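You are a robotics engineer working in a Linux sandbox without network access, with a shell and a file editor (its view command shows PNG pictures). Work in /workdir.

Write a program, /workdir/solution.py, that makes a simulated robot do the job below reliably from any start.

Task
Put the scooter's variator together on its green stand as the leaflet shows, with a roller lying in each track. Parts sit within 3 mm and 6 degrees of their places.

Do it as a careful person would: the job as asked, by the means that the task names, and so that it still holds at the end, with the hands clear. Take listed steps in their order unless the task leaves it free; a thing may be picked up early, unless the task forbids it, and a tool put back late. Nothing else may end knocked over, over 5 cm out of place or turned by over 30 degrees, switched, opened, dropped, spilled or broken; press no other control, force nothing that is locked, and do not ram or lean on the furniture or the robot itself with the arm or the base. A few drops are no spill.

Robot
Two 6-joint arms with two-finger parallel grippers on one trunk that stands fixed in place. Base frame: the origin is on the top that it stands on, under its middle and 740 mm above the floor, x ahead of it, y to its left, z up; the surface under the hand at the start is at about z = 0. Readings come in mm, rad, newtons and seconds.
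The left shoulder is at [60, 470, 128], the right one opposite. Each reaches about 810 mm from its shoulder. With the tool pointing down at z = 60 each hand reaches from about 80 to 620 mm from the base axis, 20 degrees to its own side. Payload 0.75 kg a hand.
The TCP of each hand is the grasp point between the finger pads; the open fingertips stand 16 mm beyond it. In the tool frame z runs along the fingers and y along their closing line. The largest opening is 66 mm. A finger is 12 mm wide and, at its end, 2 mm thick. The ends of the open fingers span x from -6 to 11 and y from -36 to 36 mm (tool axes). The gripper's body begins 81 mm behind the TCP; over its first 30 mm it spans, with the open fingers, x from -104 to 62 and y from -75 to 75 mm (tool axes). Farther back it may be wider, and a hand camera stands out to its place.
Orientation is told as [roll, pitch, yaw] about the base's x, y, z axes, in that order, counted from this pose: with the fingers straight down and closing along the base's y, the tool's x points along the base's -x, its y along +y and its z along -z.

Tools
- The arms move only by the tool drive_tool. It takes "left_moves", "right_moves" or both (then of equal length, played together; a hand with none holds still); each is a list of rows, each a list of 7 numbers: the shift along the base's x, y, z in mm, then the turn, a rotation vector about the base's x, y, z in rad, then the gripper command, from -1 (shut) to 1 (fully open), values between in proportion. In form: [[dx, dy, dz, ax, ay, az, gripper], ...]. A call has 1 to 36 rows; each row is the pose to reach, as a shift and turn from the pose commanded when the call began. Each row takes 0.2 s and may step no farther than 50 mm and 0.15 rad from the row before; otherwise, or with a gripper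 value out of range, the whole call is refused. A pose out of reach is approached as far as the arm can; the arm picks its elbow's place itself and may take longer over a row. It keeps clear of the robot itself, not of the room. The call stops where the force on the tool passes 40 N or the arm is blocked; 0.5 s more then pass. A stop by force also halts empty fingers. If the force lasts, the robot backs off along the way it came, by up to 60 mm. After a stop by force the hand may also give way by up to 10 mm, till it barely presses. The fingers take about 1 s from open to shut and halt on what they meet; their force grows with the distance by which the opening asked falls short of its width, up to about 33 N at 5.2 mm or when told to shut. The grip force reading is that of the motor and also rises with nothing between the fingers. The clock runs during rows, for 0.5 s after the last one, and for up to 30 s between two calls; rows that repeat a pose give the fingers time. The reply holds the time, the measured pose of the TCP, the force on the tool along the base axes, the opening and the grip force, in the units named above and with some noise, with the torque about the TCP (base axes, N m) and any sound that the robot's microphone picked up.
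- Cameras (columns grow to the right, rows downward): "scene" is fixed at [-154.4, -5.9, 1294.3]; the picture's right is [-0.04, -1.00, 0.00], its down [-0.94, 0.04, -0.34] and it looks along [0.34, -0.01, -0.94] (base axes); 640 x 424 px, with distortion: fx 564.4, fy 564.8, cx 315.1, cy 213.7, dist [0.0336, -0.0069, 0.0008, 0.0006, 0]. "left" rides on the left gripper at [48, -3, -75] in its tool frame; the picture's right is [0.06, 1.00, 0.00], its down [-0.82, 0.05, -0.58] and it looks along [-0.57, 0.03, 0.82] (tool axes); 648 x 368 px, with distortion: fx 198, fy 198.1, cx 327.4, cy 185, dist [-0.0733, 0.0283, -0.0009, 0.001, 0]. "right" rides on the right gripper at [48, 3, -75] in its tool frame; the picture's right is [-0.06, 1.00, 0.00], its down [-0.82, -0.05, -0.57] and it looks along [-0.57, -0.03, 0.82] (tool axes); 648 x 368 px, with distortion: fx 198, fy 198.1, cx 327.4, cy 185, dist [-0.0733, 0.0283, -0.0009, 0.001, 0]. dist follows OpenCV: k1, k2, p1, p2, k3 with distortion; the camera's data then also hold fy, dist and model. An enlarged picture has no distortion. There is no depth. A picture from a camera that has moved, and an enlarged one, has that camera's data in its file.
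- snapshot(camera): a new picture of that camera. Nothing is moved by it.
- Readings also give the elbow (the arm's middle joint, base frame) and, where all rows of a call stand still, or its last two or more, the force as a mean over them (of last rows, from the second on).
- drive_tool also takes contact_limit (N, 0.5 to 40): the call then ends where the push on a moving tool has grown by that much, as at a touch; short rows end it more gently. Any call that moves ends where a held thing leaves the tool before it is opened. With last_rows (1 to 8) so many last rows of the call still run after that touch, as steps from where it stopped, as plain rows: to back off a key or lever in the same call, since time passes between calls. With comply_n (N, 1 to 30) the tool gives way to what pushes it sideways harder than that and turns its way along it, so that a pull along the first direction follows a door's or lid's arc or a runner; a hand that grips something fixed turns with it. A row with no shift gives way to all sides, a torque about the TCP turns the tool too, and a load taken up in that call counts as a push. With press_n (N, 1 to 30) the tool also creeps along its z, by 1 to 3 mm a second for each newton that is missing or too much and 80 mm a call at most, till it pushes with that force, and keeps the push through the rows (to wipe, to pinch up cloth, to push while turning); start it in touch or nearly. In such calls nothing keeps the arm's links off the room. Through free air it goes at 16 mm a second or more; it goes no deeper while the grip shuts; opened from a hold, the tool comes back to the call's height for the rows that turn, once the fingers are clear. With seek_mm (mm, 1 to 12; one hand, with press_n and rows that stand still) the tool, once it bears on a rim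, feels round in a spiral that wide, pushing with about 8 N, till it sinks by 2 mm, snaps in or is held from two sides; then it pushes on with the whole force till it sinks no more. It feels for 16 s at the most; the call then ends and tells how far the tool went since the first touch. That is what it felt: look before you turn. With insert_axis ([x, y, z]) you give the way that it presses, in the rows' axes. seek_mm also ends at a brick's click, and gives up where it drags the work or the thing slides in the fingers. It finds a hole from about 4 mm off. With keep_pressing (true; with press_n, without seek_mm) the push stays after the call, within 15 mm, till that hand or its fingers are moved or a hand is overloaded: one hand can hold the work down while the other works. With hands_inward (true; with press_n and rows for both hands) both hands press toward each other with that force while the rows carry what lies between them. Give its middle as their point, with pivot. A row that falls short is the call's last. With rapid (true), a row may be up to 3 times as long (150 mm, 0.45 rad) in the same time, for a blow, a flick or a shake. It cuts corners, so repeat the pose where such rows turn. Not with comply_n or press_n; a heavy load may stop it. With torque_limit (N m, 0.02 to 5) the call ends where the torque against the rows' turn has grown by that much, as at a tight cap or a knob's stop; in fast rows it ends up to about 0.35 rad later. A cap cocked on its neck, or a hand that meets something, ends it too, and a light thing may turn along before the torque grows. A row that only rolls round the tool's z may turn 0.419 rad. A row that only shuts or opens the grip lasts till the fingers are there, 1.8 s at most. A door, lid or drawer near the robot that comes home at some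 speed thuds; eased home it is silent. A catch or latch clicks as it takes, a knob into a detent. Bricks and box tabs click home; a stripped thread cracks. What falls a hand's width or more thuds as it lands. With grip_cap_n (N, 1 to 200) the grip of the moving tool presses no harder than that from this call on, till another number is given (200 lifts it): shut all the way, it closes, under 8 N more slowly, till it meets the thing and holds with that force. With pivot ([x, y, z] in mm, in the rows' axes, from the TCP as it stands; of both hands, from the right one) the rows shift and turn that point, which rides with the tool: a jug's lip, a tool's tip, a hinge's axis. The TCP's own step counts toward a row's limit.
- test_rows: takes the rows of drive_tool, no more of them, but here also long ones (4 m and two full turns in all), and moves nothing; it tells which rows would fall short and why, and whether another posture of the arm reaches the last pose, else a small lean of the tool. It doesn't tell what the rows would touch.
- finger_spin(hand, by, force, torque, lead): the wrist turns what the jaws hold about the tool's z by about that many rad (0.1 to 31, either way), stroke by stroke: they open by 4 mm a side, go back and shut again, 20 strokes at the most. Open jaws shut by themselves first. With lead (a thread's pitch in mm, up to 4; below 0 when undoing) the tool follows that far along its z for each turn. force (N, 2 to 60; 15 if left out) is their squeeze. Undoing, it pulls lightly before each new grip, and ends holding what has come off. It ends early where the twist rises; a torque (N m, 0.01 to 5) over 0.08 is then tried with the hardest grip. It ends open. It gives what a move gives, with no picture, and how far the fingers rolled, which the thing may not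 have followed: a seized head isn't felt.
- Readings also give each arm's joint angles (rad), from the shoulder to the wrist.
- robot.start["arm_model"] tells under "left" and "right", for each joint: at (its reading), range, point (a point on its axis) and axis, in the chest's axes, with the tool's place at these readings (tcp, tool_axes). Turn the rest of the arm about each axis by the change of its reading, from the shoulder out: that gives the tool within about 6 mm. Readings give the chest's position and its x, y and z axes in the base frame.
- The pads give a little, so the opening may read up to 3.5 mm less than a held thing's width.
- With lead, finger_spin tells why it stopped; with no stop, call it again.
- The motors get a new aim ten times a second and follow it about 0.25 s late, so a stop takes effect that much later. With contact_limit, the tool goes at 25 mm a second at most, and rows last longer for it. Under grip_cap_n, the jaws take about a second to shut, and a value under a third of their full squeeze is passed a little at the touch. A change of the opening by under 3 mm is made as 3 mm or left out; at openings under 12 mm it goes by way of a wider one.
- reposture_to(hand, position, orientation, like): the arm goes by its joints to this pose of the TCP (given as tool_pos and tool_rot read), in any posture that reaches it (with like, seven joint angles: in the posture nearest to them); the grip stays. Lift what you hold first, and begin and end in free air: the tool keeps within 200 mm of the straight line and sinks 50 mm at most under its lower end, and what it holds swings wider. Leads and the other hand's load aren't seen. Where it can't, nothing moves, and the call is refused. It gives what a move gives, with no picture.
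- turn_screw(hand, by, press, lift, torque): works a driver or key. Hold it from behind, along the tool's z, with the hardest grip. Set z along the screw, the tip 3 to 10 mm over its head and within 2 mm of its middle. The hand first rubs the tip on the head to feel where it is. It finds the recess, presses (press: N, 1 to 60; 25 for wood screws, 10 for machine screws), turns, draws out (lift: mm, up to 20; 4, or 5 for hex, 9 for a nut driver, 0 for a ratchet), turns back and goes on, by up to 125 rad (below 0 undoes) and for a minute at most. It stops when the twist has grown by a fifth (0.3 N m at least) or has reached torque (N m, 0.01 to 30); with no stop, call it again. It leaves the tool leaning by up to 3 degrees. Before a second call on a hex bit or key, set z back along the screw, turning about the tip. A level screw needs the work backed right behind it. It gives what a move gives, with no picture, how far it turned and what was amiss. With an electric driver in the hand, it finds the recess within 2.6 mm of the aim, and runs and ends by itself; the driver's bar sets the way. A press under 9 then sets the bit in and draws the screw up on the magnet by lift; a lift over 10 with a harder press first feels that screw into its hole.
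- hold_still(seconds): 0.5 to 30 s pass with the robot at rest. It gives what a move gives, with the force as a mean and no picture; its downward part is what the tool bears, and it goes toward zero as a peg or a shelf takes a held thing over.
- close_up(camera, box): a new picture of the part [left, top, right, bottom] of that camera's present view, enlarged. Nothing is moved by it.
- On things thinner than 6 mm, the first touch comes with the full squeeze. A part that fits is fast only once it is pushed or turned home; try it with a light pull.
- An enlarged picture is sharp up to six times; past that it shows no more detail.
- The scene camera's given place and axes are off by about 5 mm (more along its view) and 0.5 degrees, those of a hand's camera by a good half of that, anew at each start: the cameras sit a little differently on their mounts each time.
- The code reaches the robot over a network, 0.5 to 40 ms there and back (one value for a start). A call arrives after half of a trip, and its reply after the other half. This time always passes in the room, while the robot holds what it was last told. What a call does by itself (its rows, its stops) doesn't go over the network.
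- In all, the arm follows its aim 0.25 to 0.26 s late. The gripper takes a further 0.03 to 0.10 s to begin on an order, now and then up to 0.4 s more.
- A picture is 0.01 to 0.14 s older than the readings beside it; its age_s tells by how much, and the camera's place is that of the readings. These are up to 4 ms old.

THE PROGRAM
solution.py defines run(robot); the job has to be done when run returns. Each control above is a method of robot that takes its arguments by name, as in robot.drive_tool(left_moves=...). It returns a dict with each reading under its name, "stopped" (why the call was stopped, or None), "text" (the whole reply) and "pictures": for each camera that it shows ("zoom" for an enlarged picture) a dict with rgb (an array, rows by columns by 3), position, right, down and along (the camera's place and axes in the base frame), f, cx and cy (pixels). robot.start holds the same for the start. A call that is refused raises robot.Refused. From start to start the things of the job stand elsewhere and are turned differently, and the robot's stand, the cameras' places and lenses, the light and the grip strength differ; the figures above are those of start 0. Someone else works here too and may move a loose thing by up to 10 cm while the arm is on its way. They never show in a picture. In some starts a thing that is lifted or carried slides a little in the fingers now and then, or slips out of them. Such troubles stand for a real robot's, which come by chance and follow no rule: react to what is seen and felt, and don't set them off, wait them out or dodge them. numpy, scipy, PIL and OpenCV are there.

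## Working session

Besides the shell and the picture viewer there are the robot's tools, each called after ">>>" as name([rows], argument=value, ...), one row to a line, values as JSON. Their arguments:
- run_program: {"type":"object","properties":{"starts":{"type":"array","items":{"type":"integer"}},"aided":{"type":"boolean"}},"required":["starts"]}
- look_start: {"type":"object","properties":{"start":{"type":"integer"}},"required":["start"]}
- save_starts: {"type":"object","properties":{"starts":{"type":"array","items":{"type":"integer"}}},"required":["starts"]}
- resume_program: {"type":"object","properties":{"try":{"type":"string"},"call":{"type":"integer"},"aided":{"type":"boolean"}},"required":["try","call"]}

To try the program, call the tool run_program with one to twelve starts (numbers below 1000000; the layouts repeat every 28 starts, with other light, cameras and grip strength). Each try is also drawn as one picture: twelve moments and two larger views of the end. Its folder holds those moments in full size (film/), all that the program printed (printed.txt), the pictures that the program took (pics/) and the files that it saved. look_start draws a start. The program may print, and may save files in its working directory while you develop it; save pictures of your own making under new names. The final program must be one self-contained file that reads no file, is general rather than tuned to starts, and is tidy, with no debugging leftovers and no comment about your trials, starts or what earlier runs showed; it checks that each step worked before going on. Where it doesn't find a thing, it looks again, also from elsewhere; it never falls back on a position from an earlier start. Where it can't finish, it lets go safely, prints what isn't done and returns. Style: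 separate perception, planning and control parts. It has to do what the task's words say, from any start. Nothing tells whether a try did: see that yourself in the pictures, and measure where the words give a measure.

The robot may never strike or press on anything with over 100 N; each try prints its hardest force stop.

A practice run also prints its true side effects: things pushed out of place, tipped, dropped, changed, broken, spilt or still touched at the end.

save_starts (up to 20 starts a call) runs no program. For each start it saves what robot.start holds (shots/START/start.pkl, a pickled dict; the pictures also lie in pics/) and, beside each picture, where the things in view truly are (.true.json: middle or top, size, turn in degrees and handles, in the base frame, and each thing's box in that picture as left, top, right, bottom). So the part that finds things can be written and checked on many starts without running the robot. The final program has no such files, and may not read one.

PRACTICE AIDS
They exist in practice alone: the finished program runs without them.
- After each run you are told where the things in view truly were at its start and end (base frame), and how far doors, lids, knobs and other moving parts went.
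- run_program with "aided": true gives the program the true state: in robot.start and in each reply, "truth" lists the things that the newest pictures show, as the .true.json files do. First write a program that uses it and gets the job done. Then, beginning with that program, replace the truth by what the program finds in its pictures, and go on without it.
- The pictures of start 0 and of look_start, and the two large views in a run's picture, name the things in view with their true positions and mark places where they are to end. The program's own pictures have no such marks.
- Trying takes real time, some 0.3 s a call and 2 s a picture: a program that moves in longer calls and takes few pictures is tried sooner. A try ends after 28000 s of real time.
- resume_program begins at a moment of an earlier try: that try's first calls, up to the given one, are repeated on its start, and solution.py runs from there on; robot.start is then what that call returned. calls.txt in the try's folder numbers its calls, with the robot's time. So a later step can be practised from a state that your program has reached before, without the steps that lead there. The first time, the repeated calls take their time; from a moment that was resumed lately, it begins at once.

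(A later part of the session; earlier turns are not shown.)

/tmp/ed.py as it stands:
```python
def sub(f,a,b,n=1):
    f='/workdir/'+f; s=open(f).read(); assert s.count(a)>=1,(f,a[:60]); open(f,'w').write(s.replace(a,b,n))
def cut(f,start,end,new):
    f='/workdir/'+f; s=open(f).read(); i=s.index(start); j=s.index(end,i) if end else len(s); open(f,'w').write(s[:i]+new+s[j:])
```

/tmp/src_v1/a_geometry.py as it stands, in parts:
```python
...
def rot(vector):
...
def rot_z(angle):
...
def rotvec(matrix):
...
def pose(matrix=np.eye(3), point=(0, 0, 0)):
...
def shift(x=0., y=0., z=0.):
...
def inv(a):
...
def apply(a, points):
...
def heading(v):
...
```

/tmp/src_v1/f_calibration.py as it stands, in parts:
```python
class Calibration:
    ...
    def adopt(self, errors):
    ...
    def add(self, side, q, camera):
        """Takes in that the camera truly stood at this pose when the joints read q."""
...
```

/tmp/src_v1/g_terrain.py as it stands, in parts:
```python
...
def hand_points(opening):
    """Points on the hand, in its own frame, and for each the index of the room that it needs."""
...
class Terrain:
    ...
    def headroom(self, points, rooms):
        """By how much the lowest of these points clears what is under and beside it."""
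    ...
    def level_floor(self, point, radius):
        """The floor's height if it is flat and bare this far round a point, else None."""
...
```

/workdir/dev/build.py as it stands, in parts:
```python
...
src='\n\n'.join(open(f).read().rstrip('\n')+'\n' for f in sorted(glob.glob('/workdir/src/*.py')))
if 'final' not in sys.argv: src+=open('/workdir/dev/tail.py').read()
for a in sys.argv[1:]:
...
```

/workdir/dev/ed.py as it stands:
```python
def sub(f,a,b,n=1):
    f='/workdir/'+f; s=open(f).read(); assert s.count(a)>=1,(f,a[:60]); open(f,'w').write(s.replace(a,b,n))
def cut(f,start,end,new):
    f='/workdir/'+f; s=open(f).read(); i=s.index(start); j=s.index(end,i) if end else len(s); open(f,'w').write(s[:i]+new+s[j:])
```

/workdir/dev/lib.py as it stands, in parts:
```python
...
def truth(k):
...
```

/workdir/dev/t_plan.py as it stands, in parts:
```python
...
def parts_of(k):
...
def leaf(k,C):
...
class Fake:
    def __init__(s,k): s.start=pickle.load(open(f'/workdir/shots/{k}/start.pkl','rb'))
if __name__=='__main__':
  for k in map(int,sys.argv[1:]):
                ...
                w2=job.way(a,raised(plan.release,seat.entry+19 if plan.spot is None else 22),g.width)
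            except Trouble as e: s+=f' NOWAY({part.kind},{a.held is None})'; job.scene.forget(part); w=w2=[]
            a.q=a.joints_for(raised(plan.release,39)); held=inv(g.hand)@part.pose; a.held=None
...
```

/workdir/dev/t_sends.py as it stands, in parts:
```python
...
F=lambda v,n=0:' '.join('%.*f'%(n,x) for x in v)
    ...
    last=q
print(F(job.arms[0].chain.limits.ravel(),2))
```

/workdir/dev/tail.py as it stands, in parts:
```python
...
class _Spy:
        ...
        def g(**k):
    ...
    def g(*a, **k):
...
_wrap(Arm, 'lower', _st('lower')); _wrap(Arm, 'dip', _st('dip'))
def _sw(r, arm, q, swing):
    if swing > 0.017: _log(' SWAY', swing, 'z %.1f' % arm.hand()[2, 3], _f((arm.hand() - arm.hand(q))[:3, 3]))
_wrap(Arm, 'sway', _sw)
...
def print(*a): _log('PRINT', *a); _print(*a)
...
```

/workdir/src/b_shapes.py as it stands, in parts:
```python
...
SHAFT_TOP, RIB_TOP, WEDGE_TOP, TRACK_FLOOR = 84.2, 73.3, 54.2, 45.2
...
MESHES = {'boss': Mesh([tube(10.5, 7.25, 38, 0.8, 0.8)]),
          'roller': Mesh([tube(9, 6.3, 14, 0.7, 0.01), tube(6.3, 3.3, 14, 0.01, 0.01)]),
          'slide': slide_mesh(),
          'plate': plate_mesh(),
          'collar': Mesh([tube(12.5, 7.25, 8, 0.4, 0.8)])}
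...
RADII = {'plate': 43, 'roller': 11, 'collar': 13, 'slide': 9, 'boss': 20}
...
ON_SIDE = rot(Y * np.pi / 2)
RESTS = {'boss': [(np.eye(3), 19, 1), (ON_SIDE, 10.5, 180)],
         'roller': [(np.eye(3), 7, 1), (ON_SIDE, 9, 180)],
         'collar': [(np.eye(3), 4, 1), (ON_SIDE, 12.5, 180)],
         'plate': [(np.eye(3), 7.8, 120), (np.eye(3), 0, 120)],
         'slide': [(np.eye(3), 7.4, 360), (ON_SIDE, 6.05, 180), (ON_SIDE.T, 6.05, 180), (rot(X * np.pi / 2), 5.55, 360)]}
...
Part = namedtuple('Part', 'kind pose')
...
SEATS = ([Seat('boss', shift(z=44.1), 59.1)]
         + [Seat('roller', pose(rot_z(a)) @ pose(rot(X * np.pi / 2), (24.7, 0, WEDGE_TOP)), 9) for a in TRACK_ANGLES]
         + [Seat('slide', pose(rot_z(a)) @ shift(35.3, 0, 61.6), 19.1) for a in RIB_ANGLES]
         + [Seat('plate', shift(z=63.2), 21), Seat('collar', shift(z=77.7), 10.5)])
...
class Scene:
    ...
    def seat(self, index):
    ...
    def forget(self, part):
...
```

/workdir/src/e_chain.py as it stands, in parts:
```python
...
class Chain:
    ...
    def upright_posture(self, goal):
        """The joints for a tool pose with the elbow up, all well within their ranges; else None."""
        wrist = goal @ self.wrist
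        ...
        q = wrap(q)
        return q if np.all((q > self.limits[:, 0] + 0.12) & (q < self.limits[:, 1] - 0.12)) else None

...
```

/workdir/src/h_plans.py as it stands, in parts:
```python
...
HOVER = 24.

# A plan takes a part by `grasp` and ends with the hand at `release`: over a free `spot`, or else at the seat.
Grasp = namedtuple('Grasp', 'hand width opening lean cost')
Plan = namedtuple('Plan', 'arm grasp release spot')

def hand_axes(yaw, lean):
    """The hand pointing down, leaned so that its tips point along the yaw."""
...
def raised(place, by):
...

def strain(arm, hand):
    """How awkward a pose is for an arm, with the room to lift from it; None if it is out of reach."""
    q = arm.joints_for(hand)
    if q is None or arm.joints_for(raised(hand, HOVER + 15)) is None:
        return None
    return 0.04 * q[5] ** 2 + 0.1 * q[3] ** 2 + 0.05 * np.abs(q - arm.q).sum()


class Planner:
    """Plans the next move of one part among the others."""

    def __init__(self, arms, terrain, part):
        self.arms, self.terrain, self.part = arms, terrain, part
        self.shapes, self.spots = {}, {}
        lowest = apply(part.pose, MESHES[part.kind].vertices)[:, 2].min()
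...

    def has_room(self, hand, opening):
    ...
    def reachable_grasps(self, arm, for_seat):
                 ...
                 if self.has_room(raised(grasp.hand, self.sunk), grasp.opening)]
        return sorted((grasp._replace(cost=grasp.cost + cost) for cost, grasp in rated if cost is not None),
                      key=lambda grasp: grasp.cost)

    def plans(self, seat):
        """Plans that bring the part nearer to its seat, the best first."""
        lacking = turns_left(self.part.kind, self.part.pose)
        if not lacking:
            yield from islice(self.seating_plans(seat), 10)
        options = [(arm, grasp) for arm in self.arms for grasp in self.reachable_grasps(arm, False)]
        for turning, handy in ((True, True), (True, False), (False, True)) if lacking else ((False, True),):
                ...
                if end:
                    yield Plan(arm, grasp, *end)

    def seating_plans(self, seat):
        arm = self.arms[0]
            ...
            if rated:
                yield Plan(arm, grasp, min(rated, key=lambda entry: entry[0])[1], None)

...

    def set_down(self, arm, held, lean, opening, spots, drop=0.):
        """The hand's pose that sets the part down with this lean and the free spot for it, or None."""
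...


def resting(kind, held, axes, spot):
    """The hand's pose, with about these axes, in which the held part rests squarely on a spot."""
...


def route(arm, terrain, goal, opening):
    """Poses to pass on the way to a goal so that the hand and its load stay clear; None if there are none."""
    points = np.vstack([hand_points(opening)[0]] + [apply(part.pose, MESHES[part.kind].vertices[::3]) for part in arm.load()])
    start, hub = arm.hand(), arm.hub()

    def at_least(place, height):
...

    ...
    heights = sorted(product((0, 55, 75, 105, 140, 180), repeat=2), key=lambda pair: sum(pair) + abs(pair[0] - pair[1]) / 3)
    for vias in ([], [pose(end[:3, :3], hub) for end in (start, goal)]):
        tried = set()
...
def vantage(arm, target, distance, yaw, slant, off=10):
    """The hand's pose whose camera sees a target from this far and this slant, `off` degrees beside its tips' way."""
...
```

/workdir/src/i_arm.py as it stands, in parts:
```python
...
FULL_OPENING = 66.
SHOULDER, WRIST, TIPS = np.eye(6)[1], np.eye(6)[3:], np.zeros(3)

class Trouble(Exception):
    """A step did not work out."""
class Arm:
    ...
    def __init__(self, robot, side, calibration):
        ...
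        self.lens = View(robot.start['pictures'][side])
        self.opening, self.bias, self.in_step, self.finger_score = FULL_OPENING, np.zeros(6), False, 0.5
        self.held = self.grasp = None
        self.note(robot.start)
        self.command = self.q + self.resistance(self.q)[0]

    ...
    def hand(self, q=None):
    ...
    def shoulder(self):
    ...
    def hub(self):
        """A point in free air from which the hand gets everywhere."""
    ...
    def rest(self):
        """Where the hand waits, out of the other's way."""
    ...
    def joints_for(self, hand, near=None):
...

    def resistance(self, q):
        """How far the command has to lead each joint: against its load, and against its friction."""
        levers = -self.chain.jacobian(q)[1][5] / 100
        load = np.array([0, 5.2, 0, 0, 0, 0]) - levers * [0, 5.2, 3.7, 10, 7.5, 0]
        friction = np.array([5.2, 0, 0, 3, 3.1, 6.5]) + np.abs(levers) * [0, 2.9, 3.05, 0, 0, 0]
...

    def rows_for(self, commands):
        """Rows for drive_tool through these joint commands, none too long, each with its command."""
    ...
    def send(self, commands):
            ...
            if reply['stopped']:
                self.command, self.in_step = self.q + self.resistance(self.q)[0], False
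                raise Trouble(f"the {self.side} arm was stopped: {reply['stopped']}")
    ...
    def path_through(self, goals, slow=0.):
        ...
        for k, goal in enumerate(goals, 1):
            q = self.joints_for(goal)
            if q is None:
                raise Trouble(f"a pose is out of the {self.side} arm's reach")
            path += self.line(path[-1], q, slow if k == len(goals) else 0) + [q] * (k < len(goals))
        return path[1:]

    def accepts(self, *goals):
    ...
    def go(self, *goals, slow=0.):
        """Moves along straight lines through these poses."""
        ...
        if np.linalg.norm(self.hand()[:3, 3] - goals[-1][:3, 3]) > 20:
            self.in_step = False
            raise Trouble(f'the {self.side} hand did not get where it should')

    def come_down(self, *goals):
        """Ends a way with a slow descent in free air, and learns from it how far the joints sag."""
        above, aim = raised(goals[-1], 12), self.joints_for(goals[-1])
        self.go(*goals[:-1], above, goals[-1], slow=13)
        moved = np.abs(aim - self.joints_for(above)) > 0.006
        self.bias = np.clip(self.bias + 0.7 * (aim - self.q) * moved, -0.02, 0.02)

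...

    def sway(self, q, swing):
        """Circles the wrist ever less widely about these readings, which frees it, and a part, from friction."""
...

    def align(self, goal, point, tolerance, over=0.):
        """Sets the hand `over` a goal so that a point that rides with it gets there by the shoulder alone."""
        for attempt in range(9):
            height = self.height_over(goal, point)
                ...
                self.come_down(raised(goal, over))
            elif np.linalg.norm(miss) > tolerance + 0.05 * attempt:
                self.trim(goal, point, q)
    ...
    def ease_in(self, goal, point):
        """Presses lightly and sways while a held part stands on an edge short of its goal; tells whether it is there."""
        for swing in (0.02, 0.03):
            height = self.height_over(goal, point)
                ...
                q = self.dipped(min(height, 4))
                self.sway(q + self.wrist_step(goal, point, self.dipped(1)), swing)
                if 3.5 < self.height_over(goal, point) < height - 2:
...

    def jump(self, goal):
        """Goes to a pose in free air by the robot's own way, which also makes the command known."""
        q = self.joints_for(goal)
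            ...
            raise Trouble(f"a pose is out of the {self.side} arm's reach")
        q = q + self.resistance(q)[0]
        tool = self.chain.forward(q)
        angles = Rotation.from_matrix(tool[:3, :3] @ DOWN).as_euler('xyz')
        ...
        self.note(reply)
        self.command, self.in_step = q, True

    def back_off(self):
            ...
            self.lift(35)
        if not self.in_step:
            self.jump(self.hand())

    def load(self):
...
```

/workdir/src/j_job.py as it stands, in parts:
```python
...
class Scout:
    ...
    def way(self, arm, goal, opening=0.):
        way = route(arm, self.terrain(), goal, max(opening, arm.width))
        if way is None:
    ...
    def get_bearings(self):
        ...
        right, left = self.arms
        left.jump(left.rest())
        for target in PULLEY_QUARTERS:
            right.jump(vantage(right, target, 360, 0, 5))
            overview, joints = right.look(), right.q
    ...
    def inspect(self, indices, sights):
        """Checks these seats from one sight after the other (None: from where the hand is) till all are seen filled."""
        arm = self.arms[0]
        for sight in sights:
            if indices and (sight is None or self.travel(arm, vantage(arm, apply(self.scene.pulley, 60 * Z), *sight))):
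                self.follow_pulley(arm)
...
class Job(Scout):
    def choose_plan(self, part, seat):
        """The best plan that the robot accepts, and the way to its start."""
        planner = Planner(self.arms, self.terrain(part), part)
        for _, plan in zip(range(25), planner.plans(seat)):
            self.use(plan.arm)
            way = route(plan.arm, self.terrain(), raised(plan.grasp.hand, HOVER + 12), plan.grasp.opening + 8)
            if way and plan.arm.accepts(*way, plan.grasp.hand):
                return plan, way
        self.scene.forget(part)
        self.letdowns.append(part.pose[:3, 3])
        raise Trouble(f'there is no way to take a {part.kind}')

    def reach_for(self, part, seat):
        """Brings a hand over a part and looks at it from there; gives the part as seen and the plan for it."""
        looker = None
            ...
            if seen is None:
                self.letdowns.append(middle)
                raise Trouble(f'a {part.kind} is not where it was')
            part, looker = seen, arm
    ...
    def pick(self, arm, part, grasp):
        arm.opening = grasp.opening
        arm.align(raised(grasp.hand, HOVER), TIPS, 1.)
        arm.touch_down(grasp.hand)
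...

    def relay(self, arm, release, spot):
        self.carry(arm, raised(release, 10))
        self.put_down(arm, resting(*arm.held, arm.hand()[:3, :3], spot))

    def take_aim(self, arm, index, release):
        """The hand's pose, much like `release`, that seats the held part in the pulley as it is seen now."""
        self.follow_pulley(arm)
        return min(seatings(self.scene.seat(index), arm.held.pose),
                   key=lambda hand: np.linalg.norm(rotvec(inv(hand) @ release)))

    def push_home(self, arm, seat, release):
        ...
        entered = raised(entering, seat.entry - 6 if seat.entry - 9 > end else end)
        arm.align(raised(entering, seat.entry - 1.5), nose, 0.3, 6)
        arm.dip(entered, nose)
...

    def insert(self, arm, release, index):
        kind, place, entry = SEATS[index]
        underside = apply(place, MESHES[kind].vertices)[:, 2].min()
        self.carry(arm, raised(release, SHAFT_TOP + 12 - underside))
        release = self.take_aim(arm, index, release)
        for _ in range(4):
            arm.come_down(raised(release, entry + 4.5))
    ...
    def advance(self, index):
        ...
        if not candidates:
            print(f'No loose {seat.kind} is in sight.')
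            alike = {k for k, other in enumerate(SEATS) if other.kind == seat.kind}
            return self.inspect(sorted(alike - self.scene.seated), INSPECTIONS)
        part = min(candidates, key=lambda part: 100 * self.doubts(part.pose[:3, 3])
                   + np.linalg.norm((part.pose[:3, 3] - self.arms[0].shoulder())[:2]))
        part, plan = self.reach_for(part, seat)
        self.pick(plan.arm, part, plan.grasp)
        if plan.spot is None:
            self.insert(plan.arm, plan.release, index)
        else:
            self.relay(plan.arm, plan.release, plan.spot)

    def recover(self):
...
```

```bash
cd /workdir/dev && python - <<'E'
from ed import *
f='src/e_chain.py'
sub(f,'"""The joints for a tool pose with the elbow up, all well within their ranges; else None."""','"""The joints for a tool pose with the elbow up, the wrist bent and all well within their ranges; else None."""')
sub(f,"        return q if np.all((q > self.limits[:, 0] + 0.12) & (q < self.limits[:, 1] - 0.12)) else None",
"        return q if q[4] > 0.42 and np.all((q > self.limits[:, 0] + 0.12) & (q < self.limits[:, 1] - 0.12)) else None")
f='src/i_arm.py'
sub(f,"[0, 5.2, 3.7, 10, 7.5, 0]","[0, 5.2, 3.7, 6, 5.5, 0]")
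sub(f,"self.bias = np.clip(self.bias + 0.7 * (aim - self.q) * moved, -0.02, 0.02)","self.learn(0.5 * (aim - self.q) * moved)")
sub(f,"    def rows_for(",'''    def learn(self, lag):
        self.bias = np.clip(self.bias + lag, -BIAS_LIMITS, BIAS_LIMITS)

    def rows_for(''')
sub(f,"SHOULDER, WRIST, TIPS","BIAS_LIMITS = np.array([5, 15, 12, 6, 7, 6]) / 1000\nSHOULDER, WRIST, TIPS")
cut(f,"    def sway(self","    def align(",'''    def sway(self, q, swing, pace, count):
        """Sways the wrist ever less widely about these readings, which frees it, and a part, from friction."""
        load, friction = self.resistance(q)
        middle = q + load + SHOULDER * friction * (q[1] > self.q[1] + 0.001)
        offsets = [(1 - k / count) * np.sign(np.cos(k * pace + np.radians([-45, 45, 135]))) for k in range(count + 1)]
        self.send([middle + swing * (offset * [0.8, 1, 1.2]) @ WRIST for offset in offsets] + [q + load])

    def trim(self, goal, point, q):
        aim = self.q + self.wrist_step(goal, point, q)
        self.sway(aim, 0.017, np.pi, 10)
        self.learn(0.3 * np.clip(aim - self.q, -0.004, 0.004) * WRIST.sum(0))

''')
sub(f,"for attempt in range(9):","for attempt in range(10):")
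sub(f,"> tolerance + 0.05 * attempt:","> tolerance * (1 + attempt / 4):")
sub(f,"for swing in (0.02, 0.03):","for swing in (0.018, 0.027):")
sub(f,"self.dipped(1)), swing)","self.dipped(1)), swing, np.pi / 2, 16)")
sub(f,'''        if not self.in_step:
            self.jump(self.hand())
''','''        self.bias = np.zeros(6)
        self.jump(self.hand())
''')
sub(f,"self.opening, self.bias, self.in_step, self.finger_score = FULL_OPENING, np.zeros(6), False, 0.5","self.opening, self.bias, self.finger_score = FULL_OPENING, np.zeros(6), 0.5")
sub(f,"self.command, self.in_step = self.q + self.resistance(self.q)[0], False","self.command = self.q + self.resistance(self.q)[0]")
sub(f,"            self.in_step = False\n","")
sub(f,"self.command, self.in_step = q, True","self.command = q")
sub(f,'''        q = self.joints_for(goal)
        if q is None:
            raise Trouble(f"a pose is out of the {self.side} arm's reach")
        q = q + self.resistance(q)[0]
''','''        q = q + self.resistance(q)[0]
''')
sub(f,'''    def jump(self, goal):
        """Goes to a pose in free air by the robot's own way, which also makes the command known."""''','''    def jump(self, q):
        """Goes to these joint readings in free air by the robot's own way, which also makes the command known."""''')
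sub(f,"self.jump(self.hand())","self.jump(self.q)")
sub(f,'''            q = self.joints_for(goal)
            if q is None:
                raise Trouble(f"a pose is out of the {self.side} arm's reach")
''','''            q = self.posture(goal)
''')
sub(f,"    def resistance(",'''    def posture(self, hand):
        """The joint readings for a pose that has been planned, or that lies close by the hand."""
        q = self.joints_for(hand)
        if q is None and np.linalg.norm((hand - self.hand())[:3, 3]) < 60:
            q = self.joints_for(hand, self.q)
        if q is None:
            raise Trouble(f"a pose is out of the {self.side} arm's reach")
        return q

    def resistance(''')
sub(f,"above, aim = raised(goals[-1], 12), self.joints_for(goals[-1])\n        self.go(*goals[:-1], above, goals[-1], slow=13)\n        moved = np.abs(aim - self.joints_for(above)) > 0.006","above = raised(goals[-1], 12)\n        self.go(*goals[:-1], above, goals[-1], slow=13)\n        aim = self.posture(goals[-1])\n        moved = np.abs(aim - self.posture(above)) > 0.006")
f='src/j_job.py'
sub(f,"left.jump(left.rest())","left.jump(left.posture(left.rest()))")
sub(f,"right.jump(vantage(right, target, 360, 0, 5))","right.jump(right.posture(vantage(right, target, 360, 0, 5)))")
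sub(f,"nose, 0.3, 6)","nose, 0.4, 6)")
sub(f,"TIPS, 1.)","TIPS, 0.9)")
sub(f,"        self.letdowns.append(part.pose[:3, 3])\n        raise Trouble(f'there is no way","        raise Trouble(f'there is no way")
sub(f,"                self.letdowns.append(middle)\n","")
sub(f,'''        part, plan = self.reach_for(part, seat)
        self.pick(plan.arm, part, plan.grasp)
''','''        self.letdowns.append(part.pose[:3, 3])
        part, plan = self.reach_for(part, seat)
        self.pick(plan.arm, part, plan.grasp)
        self.letdowns.pop()
''')
sub(f,"            print(f'No loose {seat.kind} is in sight.')\n","            print(f'No loose {seat.kind} is in sight.')\n            del self.letdowns[:-1]\n")
sub(f,"planner = Planner(self.arms, self.terrain(part), part)\n        for _, plan in zip(range(25), planner.plans(seat)):","planner = Planner(self.arms, self.terrain(part), part, max(self.doubts(part.pose[:3, 3]) - 1, 0))\n        for plan in islice(planner.plans(seat), 40):")
f='src/h_plans.py'
sub(f,'''    """Plans the next move of one part among the others."""

    def __init__(self, arms, terrain, part):
        self.arms, self.terrain, self.part = arms, terrain, part
''','''    """Plans the next move of one part among the others; after `failures` with it, in other ways."""

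    def __init__(self, arms, terrain, part, failures=0):
        self.arms, self.terrain, self.part, self.failures = arms, terrain, part, failures
''')
sub(f,'''        return sorted((grasp._replace(cost=grasp.cost + cost) for cost, grasp in rated if cost is not None),
                      key=lambda grasp: grasp.cost)
''','''        whims = np.random.default_rng(self.failures).uniform(0, 0.5 * self.failures, len(rated))
        return sorted((grasp._replace(cost=grasp.cost + cost + whim) for (cost, grasp), whim in zip(rated, whims)
                       if cost is not None), key=lambda grasp: grasp.cost)
''')
sub(f,"        if not lacking:\n            yield from islice(self.seating_plans(seat), 10)\n","        direct = () if lacking else islice(self.seating_plans(seat), 10)\n        if self.failures < 2:\n            yield from direct\n")
sub(f,"                    yield Plan(arm, grasp, *end)\n","                    yield Plan(arm, grasp, *end)\n        yield from direct\n")
sub(f,"return 0.04 * q[5] ** 2 + 0.1 * q[3] ** 2","return 0.04 * q[5] ** 2 + 0.1 * q[3] ** 2 + max(0.7 - q[4], 0)")
f='dev/tail.py'
sub(f,"def _sw(r, arm, q, swing):\n    if swing > 0.017:","def _sw(r, arm, q, swing, pace, count):\n    if pace < 3:")
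sub('dev/t_sends.py',"print(F(job.arms[0].chain.limits.ravel(),2))\n","")
E
cd .. && python dev/build.py && cd dev && export OMP_NUM_THREADS=1 && (python t_plan.py $(seq 0 2 27) > /tmp/p1 2>&1 & python t_plan.py $(seq 1 2 27) > /tmp/p2 2>&1; wait; cat /tmp/p1 /tmp/p2 | sort -n)
```

```text
1894 lines
0: b r r r r+20 L r r+45 R+10 s L s L+10 s p R+10 c | 16s
1: b r-20 r r r r-20 r+40 s L+10 s R+30 s p c | 9s
2: b r r+50 r-30 r+20 r+40 r+40 s L s L s p R+10 c | 13s
3: b r r r r r+10 r+10 s L-10 s L s p c | 10s
4: b r r r r r-40n r+30 s L s L s p c | 11s
5: b r r r r L-40 r r-45 s R+10 s L s p c | 16s
6: b r r R r r+30 r+40 L-20 r R-20 s L s L-20 s p c | 16s
7: b r r R-40 r r r+10 r+20 s s L-10 s p c | 9s
8: b r r-30 r r+20 r+30 L r s L s L+10 s p c | 14s
9: b r r r+20 r+30 L-10 r L r L s L+20 s L s p c | 17s
10: b R-40 r r R-40 r r-45 L r L-20 r L+10 s L s L-20 s p c | 20s
11: b r r r r r+10 R+10 r s L+20 s L s p c | 13s
12: b r-20 L-40 r r r L r L r s L s L s p c | 20s
13: b r R-40 r r r+20 L r r+40 s L s L s p c | 15s
14: b r r r r+10 r+30 r+40n R+10 s L-10 R R R R R R R R R p c | 28s
15: b r r r r+10 r+20 r+20 s L s L+10 s p c | 11s
16: b r r r R-10 r r+10 L r s L s L s p c | 16s
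17: b r r r r r+20 L+20 r s L s L s p c | 14s
18: b r r r r r-10 L-20 r R-10 R R R R R R R R R R R R R R p c | 32s
19: b r r r+10 r+20 L r L r s L s L s p c | 16s
20: R-20 b r r+20 L-30 r r+10 L r L-10 r s L s L s p c | 22s
21: R+40 b r r R-40 r r r+30 R+30 r s L s L s p c | 18s
22: R-40 b r r r r r+10 r+20 s R+20 s L s p c | 18s
23: R-40 b r r r+20 r L-40 r L r s L s L-20 s p R+10 c | 21s
24: b r r r r r+10 r+20 s L+10 s L s p c | 11s
25: b r+20 r r+40 r-10 r-30 L r s L s L s p c | 16s
26: b r R-40 r r r r+30 L+10 r s L s L s p c | 13s
27: R-40 b r r R-30 r r NOWAY(roller,False) R+45 r r+30 R+10 s L-40 s L s p c | 23s
```

```bash
cd /workdir/dev && python - <<'E'
from ed import *
sub('src/e_chain.py',"q[4] > 0.42 and","q[4] > 0.1 and")
f='src/h_plans.py'
cut(f,"def strain(","class Planner",'''def strain(arm, hand):
    """How awkward a pose is to work at and to lift from; None if it is out of reach or the wrist too straight."""
    q, lifted = arm.joints_for(hand), arm.joints_for(raised(hand, HOVER + 15))
    if q is None or lifted is None or min(q[4], lifted[4]) < 0.4:
        return None
    return 0.04 * q[5] ** 2 + 0.1 * q[3] ** 2 + max(0.7 - q[4], 0) + 0.05 * np.abs(q - arm.q).sum()


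''')
cut(f,"    def set_down(","def resting(",'''    def trouble_ahead(self, place):
        """How awkward the seating arm will find it to stand the part up, if it is left lying on its side like this."""
        if abs(place[2, 2]) > 0.7 or self.part.kind == 'roller':
            return 0
        tops = [place[:3, 2]] if self.part.kind == 'slide' else [place[:3, 2], -place[:3, 2]]
        hands = [pose(hand_axes(heading(-way * top), way * 0.75), place[:3, 3]) for top in tops for way in (1, -1)]
        return min(filter(None, (strain(self.arms[0], hand) for hand in hands if self.has_room(raised(hand, 4), 23))), default=9)

    def set_down(self, arm, held, lean, opening, spots, drop=0.):
        """The hand's pose that sets the part down with this lean and the free spot for it, or None."""
        rated = []
        for spot in spots:
            for yaw in heading(spot - arm.shoulder()) + np.radians(range(0, 360, 30)):
                hand = resting(self.part.kind, held, hand_axes(yaw, lean), spot + drop * Z)
                cost = strain(arm, hand) if self.has_room(hand, opening) else None
                if cost is not None:
                    rated.append((cost + self.trouble_ahead(hand @ held), hand, spot))
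            if any(cost < 9 for cost, *_ in rated):
                break
        return min(rated, key=lambda entry: entry[0])[1:] if rated else None


''')
E
cd .. && python dev/build.py && cd dev && export OMP_NUM_THREADS=1 && (python t_plan.py 14 18 27 14 18 27 2 5 > /tmp/p1 2>&1 & python t_plan.py 14 18 27 14 18 27 6 20 > /tmp/p2 2>&1; wait; cat /tmp/p1 /tmp/p2 | sort -n)
```

```text
1899 lines
2: b r r+50 r-30 r+20 r+40 r+40 s L s L s p R+10 c | 15s
5: b r r r r L-40 r r-45 s R+10 s L s p c | 17s
6: b r r R r r+30 r+40 L-20 r R-20 s L s L-20 s p c | 17s
14: b r r r r+10 r+30 r+40n R+10 s L R+40 s L s p c | 16s
14: b r r r r+10 r+30 r+40n R+10 s L R+45 s L s p c | 15s
14: b r r r r+10 r+30 r+40n R+10 s L R+45 s L s p c | 16s
14: b r r r r+10 r+30 r+40n R+10 s L-10 R+40 s L s p c | 17s
18: b r r r r r-10 L-20 r R+20 R-40 s L s R+20 s p c | 15s
18: b r r r r r-10 L-20 r R+20 R-40 s L s R+20 s p c | 15s
18: b r r r r r-10 L-20 r R+20 R-40 s L s R+20 s p c | 17s
18: b r r r r r-10 L-20 r R-10 R-40 s L s R+20 s p c | 16s
20: R-20 b r r+20 L-30 r r+10 L r L-10 r s L s L s p c | 18s
27: R-40 b r r R-30 r r NOWAY(roller,False) R+45 r r+30 R+10 s L-40 R-40 s L s p c | 26s
27: R-40 b r r R-30 r r NOWAY(roller,False) R+45 r r+30 R+10 s L-40 s L s p c | 19s
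27: R-40 b r r R-30 r r NOWAY(roller,False) R+45 r r+30 R+10 s L-40 s L s p c | 21s
27: R-40 b r r R-30 r r NOWAY(roller,False) R+45 r r+30 R+10 s R+45n s L s p c | 20s
```

```bash
cd /workdir/dev && export OMP_NUM_THREADS=1 && cat > /tmp/d.py <<'E'
import sys; sys.path.insert(0,'/workdir/dev')
from t_plan import *
np.set_printoptions(precision=2,suppress=True,linewidth=160)
k=27;C,parts=parts_of(k); job=Job(Fake(k)); cal=job.calibration; cal.rough_base=shift(*-C); cal.adopt(cal.errors); job.scene.loose=parts; job.scene.leaflet=leaf(k,C)
for a in job.arms: a.q=a.joints_for(a.rest()); a.width=20
part=min(parts,key=lambda p:np.linalg.norm((p.pose[:3,3]+C)[:2]-[61,60]))
plan=next(Planner(job.arms,job.terrain(part),part).plans(SEATS[4])); a=plan.arm; g=plan.grasp
print(g.hand, a.joints_for(g.hand)); job.scene.forget(part); T=job.terrain(); pts=hand_points(14)[0]
for h in (34,55,75,105,140): 
    H=raised(g.hand,h); print(h,a.joints_for(H),T.headroom(apply(H,pts),2),T.headroom(apply(H,pts),1))
print(plan.release,plan.spot,a.joints_for(plan.release),a.joints_for(pose(g.hand[:3,:3],a.hub())),a.joints_for(pose(plan.release[:3,:3],a.hub())))
E
python /tmp/d.py
```

```text
[[  -0.85   -0.17   -0.49 -215.72]
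 [  -0.15    0.98   -0.09  139.7 ]
 [   0.5     0.     -0.87    5.97]
 [   0.      0.      0.      1.  ]] [1.38 0.89 0.96 0.49 1.51 1.12]
34 [1.38 0.85 0.91 0.49 1.58 1.15] 30.468911086754467 33.96891108675447
55 [1.38 0.84 0.88 0.49 1.63 1.18] 51.46891108675447 54.96891108675447
75 [1.38 0.82 0.83 0.49 1.68 1.21] 71.46891108675446 74.96891108675446
105 [1.38 0.82 0.75 0.5  1.76 1.25] 101.46891108675446 104.96891108675446
140 None 136.46891108675447 139.96891108675447
[[  -0.84   -0.25   -0.48   45.31]
 [  -0.22    0.97   -0.13 -130.45]
 [   0.5     0.     -0.87   15.17]
 [   0.      0.      0.      1.  ]] [  47.  -130.     9.2] [0.66 0.56 1.55 0.2  1.52 0.35] [0.86 0.42 1.3  0.33 1.82 0.7 ] [0.88 0.44 1.27 0.31 1.86 0.64]
```

```bash
cd /workdir/dev && export OMP_NUM_THREADS=1 && sed -e 's/except Trouble as e: s+=/except Trouble as e: dbg(job,a,g,plan,C); s+=/' -e "s/^if __name__=='__main__':/def dbg(job,a,g,plan,C):\n    np.set_printoptions(precision=2,suppress=True); print(g.hand[:3],C,plan.release[:3]); T=job.terrain(); pts=hand_points(14)[0]\n    for h in (0,34,55,75,105,140): H=raised(g.hand,h); print(h,a.joints_for(H),T.headroom(apply(H,pts),2),T.headroom(apply(H,pts),1))\n    print(a.joints_for(plan.release),a.joints_for(pose(g.hand[:3,:3],a.hub())),a.joints_for(pose(plan.release[:3,:3],a.hub()))); sys.exit()\nif 1:/" t_plan.py > t_dbg.py && python t_dbg.py 27
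```

```text
[[  -0.5    -0.71    0.5  -141.5 ]
 [  -0.5     0.71    0.5   259.5 ]
 [  -0.71    0.     -0.71    6.29]] [275. -80.   0.] [[   0.62   -0.48    0.62  -72.38]
 [  -0.34   -0.88   -0.34 -130.34]
 [   0.71    0.     -0.71   17.49]]
0 [ 1.63  0.88  1.08 -0.84  0.79  1.33] -4.242640687119286 -0.7426406871192852
34 [ 1.63  0.83  1.06 -0.79  0.84  1.26] 29.757359312880716 33.257359312880716
55 [ 1.63  0.8   1.04 -0.76  0.88  1.21] 50.757359312880716 54.257359312880716
75 [ 1.63  0.78  1.01 -0.73  0.91  1.17] 70.75735931288071 74.25735931288071
105 [ 1.63  0.76  0.95 -0.69  0.97  1.1 ] 100.75735931288071 104.25735931288071
140 [ 1.63  0.74  0.86 -0.65  1.06  1.03] 135.7573593128807 139.2573593128807
[ 1.55  0.3   2.16 -0.73  1.22 -0.64] [ 1.18 -0.25  2.26 -0.65  0.47  0.89] [ 1.42  0.27  1.66 -0.73  1.55 -1.08]
```

```bash
cd /workdir/dev && python - <<'E'
from ed import *
f='src/h_plans.py'
sub(f,'''# A plan takes a part by `grasp` and ends with the hand at `release`: over a free `spot`, or else at the seat.''','''# A plan takes a part by `grasp` and carries it to `hover`, over a free `spot` or else over the seat.''')
sub(f,"'arm grasp release spot'","'arm grasp hover spot'")
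sub(f,"yield Plan(arm, grasp, *end)","yield Plan(arm, grasp, raised(end[0], 10), end[1])")
sub(f,'''        arm = self.arms[0]
        for grasp in self.reachable_grasps(arm, True):
''','''        arm, clear = self.arms[0], SHAFT_TOP + 12 - apply(seat.pose, MESHES[seat.kind].vertices)[:, 2].min()
        for grasp in self.reachable_grasps(arm, True):
''')
sub(f,"min(rated, key=lambda entry: entry[0])[1], None)","raised(min(rated, key=lambda entry: entry[0])[1], clear), None)")
sub(f,"def route(arm, terrain, goal, opening):","def route(arm, terrain, start, goal, opening, load=()):")
sub(f,"""[::3]) for part in arm.load()])
    start, hub = arm.hand(), arm.hub()
""","""[::3]) for part in load])
""")
sub(f,"[pose(end[:3, :3], hub) for","[pose(end[:3, :3], arm.hub()) for")
f='src/j_job.py'
sub(f,"route(arm, self.terrain(), goal, max(opening, arm.width))","route(arm, self.terrain(), arm.hand(), goal, max(opening, arm.width), arm.load())")
sub(f,'''            self.use(plan.arm)
            way = route(plan.arm, self.terrain(), raised(plan.grasp.hand, HOVER + 12), plan.grasp.opening + 8)
            if way and plan.arm.accepts(*way, plan.grasp.hand):
                return plan, way
''','''            arm, hand, load = plan.arm, plan.grasp.hand, [Part(part.kind, inv(plan.grasp.hand) @ part.pose)]
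            onward = route(arm, planner.terrain, raised(hand, HOVER + 10), raised(plan.hover, 12), plan.grasp.width, load)
            if onward:
                self.use(arm)
                way = route(arm, terrain, arm.hand(), raised(hand, HOVER + 12), plan.grasp.opening + 8)
                if way and arm.accepts(*way, hand):
                    return plan, way
''')
sub(f,"        planner = Planner(self.arms, self.terrain(part), part, max(","        terrain = self.terrain()\n        planner = Planner(self.arms, self.terrain(part), part, max(")
sub(f,'''    def relay(self, arm, release, spot):
        self.carry(arm, raised(release, 10))
        self.put_down(arm, resting(*arm.held, arm.hand()[:3, :3], spot))

''','')
sub(f,'''    def take_aim(self, arm, index, release):
        """The hand's pose, much like `release`, that seats the held part in the pulley as it is seen now."""
''','''    def take_aim(self, arm, index):
        """The hand's pose, turned much as it is, that seats the held part in the pulley as that is seen now."""
''')
sub(f,"rotvec(inv(hand) @ release)))","rotvec(inv(hand) @ arm.hand())))")
sub(f,'''    def insert(self, arm, release, index):
        kind, place, entry = SEATS[index]
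        underside = apply(place, MESHES[kind].vertices)[:, 2].min()
        self.carry(arm, raised(release, SHAFT_TOP + 12 - underside))
        release = self.take_aim(arm, index, release)
''','''    def insert(self, arm, index):
        kind, _, entry = SEATS[index]
        release = self.take_aim(arm, index)
''')
sub(f,"release = self.take_aim(arm, index, release)","release = self.take_aim(arm, index)")
sub(f,'''        if plan.spot is None:
            self.insert(plan.arm, plan.release, index)
        else:
            self.relay(plan.arm, plan.release, plan.spot)
''','''        arm = plan.arm
        self.carry(arm, plan.hover)
        if plan.spot is None:
            self.insert(arm, index)
        else:
            self.put_down(arm, resting(*arm.held, arm.hand()[:3, :3], plan.spot))
''')
E
cat > t_plan.py <<'E'
from lib import *
import sys
KN={'pulley boss':'boss','roller weight':'roller','slide piece':'slide','thrust collar':'collar','ramp plate':'plate'}
def parts_of(k):
    tr=truth(k); C=np.array([x for x in tr if x['name']=='variator pulley'][0]['centre'])*[1,1,0]; out=[]
    for x in tr:
        if x['name'] not in KN: continue
        kind=KN[x['name']]; c=np.array(x['centre'],float)-C; yaw=np.radians(x['yaw']); h=x['foot_top_z']
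        if kind=='roller': R=np.eye(3) if h[1]-h[0]<15 else rot_z(yaw+np.pi/2)@ON_SIDE
        elif kind=='plate': R=np.eye(3); c[2]=17
        elif x['tilt']>45: R=rot_z(np.random.rand()*6.28 if kind=='slide' else 0)@ON_SIDE
        else: R=rot_z(yaw)
        out.append(Part(kind,pose(R,c)))
    return C,out
def leaf(k,C):
    lf=[x for x in truth(k) if x['name']=='leaflet']
    return pose(rot_z(np.radians(lf[0]['yaw']+90)),np.array(lf[0]['centre'])*[1,1,0]-C)@shift(-96.5) if lf else shift(185,-20)
class Fake:
    def __init__(s,k): s.start=pickle.load(open(f'/workdir/shots/{k}/start.pkl','rb'))
def setup(k):
    C,parts=parts_of(k); job=Job(Fake(k)); cal=job.calibration; cal.rough_base=shift(*-C); cal.adopt(cal.errors); job.scene.loose=parts; job.scene.leaflet=leaf(k,C)
    for a in job.arms: a.q=a.joints_for(a.rest()); a.width=20; a.accepts=lambda *g,a=a: a.path_through(g) is not None
    def use(arm):
        for b in job.arms:
            if b is not arm: b.q=b.joints_for(b.rest())
    job.use=use
    return C,job
def chain(job,C,part,idx):
    s=''
    for n in range(6):
        try: plan,w=job.choose_plan(part,job.scene.seat(idx))
        except Trouble as e: job.scene.forget(part); return s+f' FAIL({part.kind}{(part.pose[:3,3]+C).round()} up{part.pose[:3,2].round(1)})'
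        a=plan.arm; g=plan.grasp; job.scene.forget(part); held=inv(g.hand)@part.pose; a.q=a.posture(raised(plan.hover,29*(plan.spot is not None)))
        s+=f" {part.kind[0] if plan.spot is None else a.side[0].upper()}{'%+.0f'%np.degrees(g.lean) if g.lean else ''}{'n'*int(g.opening-g.width<8)}{'*'*(len(w)>3)}"
        if plan.spot is None: job.scene.seated.add(idx); return s
        part=Part(part.kind,raised(plan.hover,-10)@held); job.scene.loose.append(part)
    job.scene.forget(part); return s+' LOOP'
if __name__=='__main__':
  for k in map(int,sys.argv[1:]):
    C,job=setup(k); s=f'{k}:'; t=time.time()
    job.scene.loose=[Part(p.kind,shift(*np.random.randn(3)*[1,1,.7])@p.pose) for p in job.scene.loose]
    for idx,seat in enumerate(SEATS):
        c=[p for p in job.scene.loose if p.kind==seat.kind]
        s+=chain(job,C,min(c,key=lambda p: np.linalg.norm((p.pose[:3,3]-job.arms[0].shoulder())[:2])),idx) if c else ' NONE'
    print(s,'| %.0fs'%(time.time()-t),flush=True)
E
cat > t_rand.py <<'E'
from t_plan import *
rng=np.random.default_rng(int(sys.argv[1])); bad=0; N=int(sys.argv[2]); steps=[]
for n in range(N):
    k=int(rng.integers(28)); C,job=setup(k); idx=int(rng.choice([0,1,3,5,7,8,9,10,11])); kind=SEATS[idx].kind
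    for j in range(idx):
        job.scene.forget(next(p for p in job.scene.loose if p.kind==SEATS[j].kind)); job.scene.seated.add(j)
    old=[p for p in job.scene.loose if p.kind==kind]; old=old[rng.integers(len(old))]; job.scene.forget(old); T=job.terrain()
    while 1:
        a=rng.uniform(0,6.28); p=old.pose[:3,3]+rng.uniform(30,100)*np.array([np.cos(a),np.sin(a),0]); fl=T.level_floor(p,RADII[kind]+int(sys.argv[3]))
        if fl is not None: break
    R,lift,_=RESTS[kind][-1 if kind=='plate' else rng.integers(len(RESTS[kind]))]
    if kind=='slide' and rng.random()<.2: R=rot(X*np.pi); lift=7.4
    part=Part(kind,pose(rot_z(rng.uniform(0,6.28))@R,[p[0],p[1],fl+lift])); job.scene.loose.append(part); t=time.time()
    s=chain(job,C,part,idx); steps.append(len(s.split()))
    if 'FAIL' in s or 'LOOP' in s: bad+=1; print(k,kind,(part.pose[:3,3]+C).round(),s,'%.0fs'%(time.time()-t),flush=True)
print('bad',bad,'of',N,np.bincount(steps))
E
cd .. && python dev/build.py && cd dev && export OMP_NUM_THREADS=1 && (python t_rand.py 1 70 2 > /tmp/p1 2>&1 & python t_plan.py $(seq 0 27) > /tmp/p2 2>&1; wait; cat /tmp/p1; grep -c . /tmp/p2; grep "FAIL\|LOOP\|Error\|^27" /tmp/p2)
```

```text
1898 lines
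bad 0 of 70 [ 0 20 27 21  2]
28
27: R-40 b r r R-30 r r L-40 r r+30 R+10 s L+45 s L s p c | 13s
```

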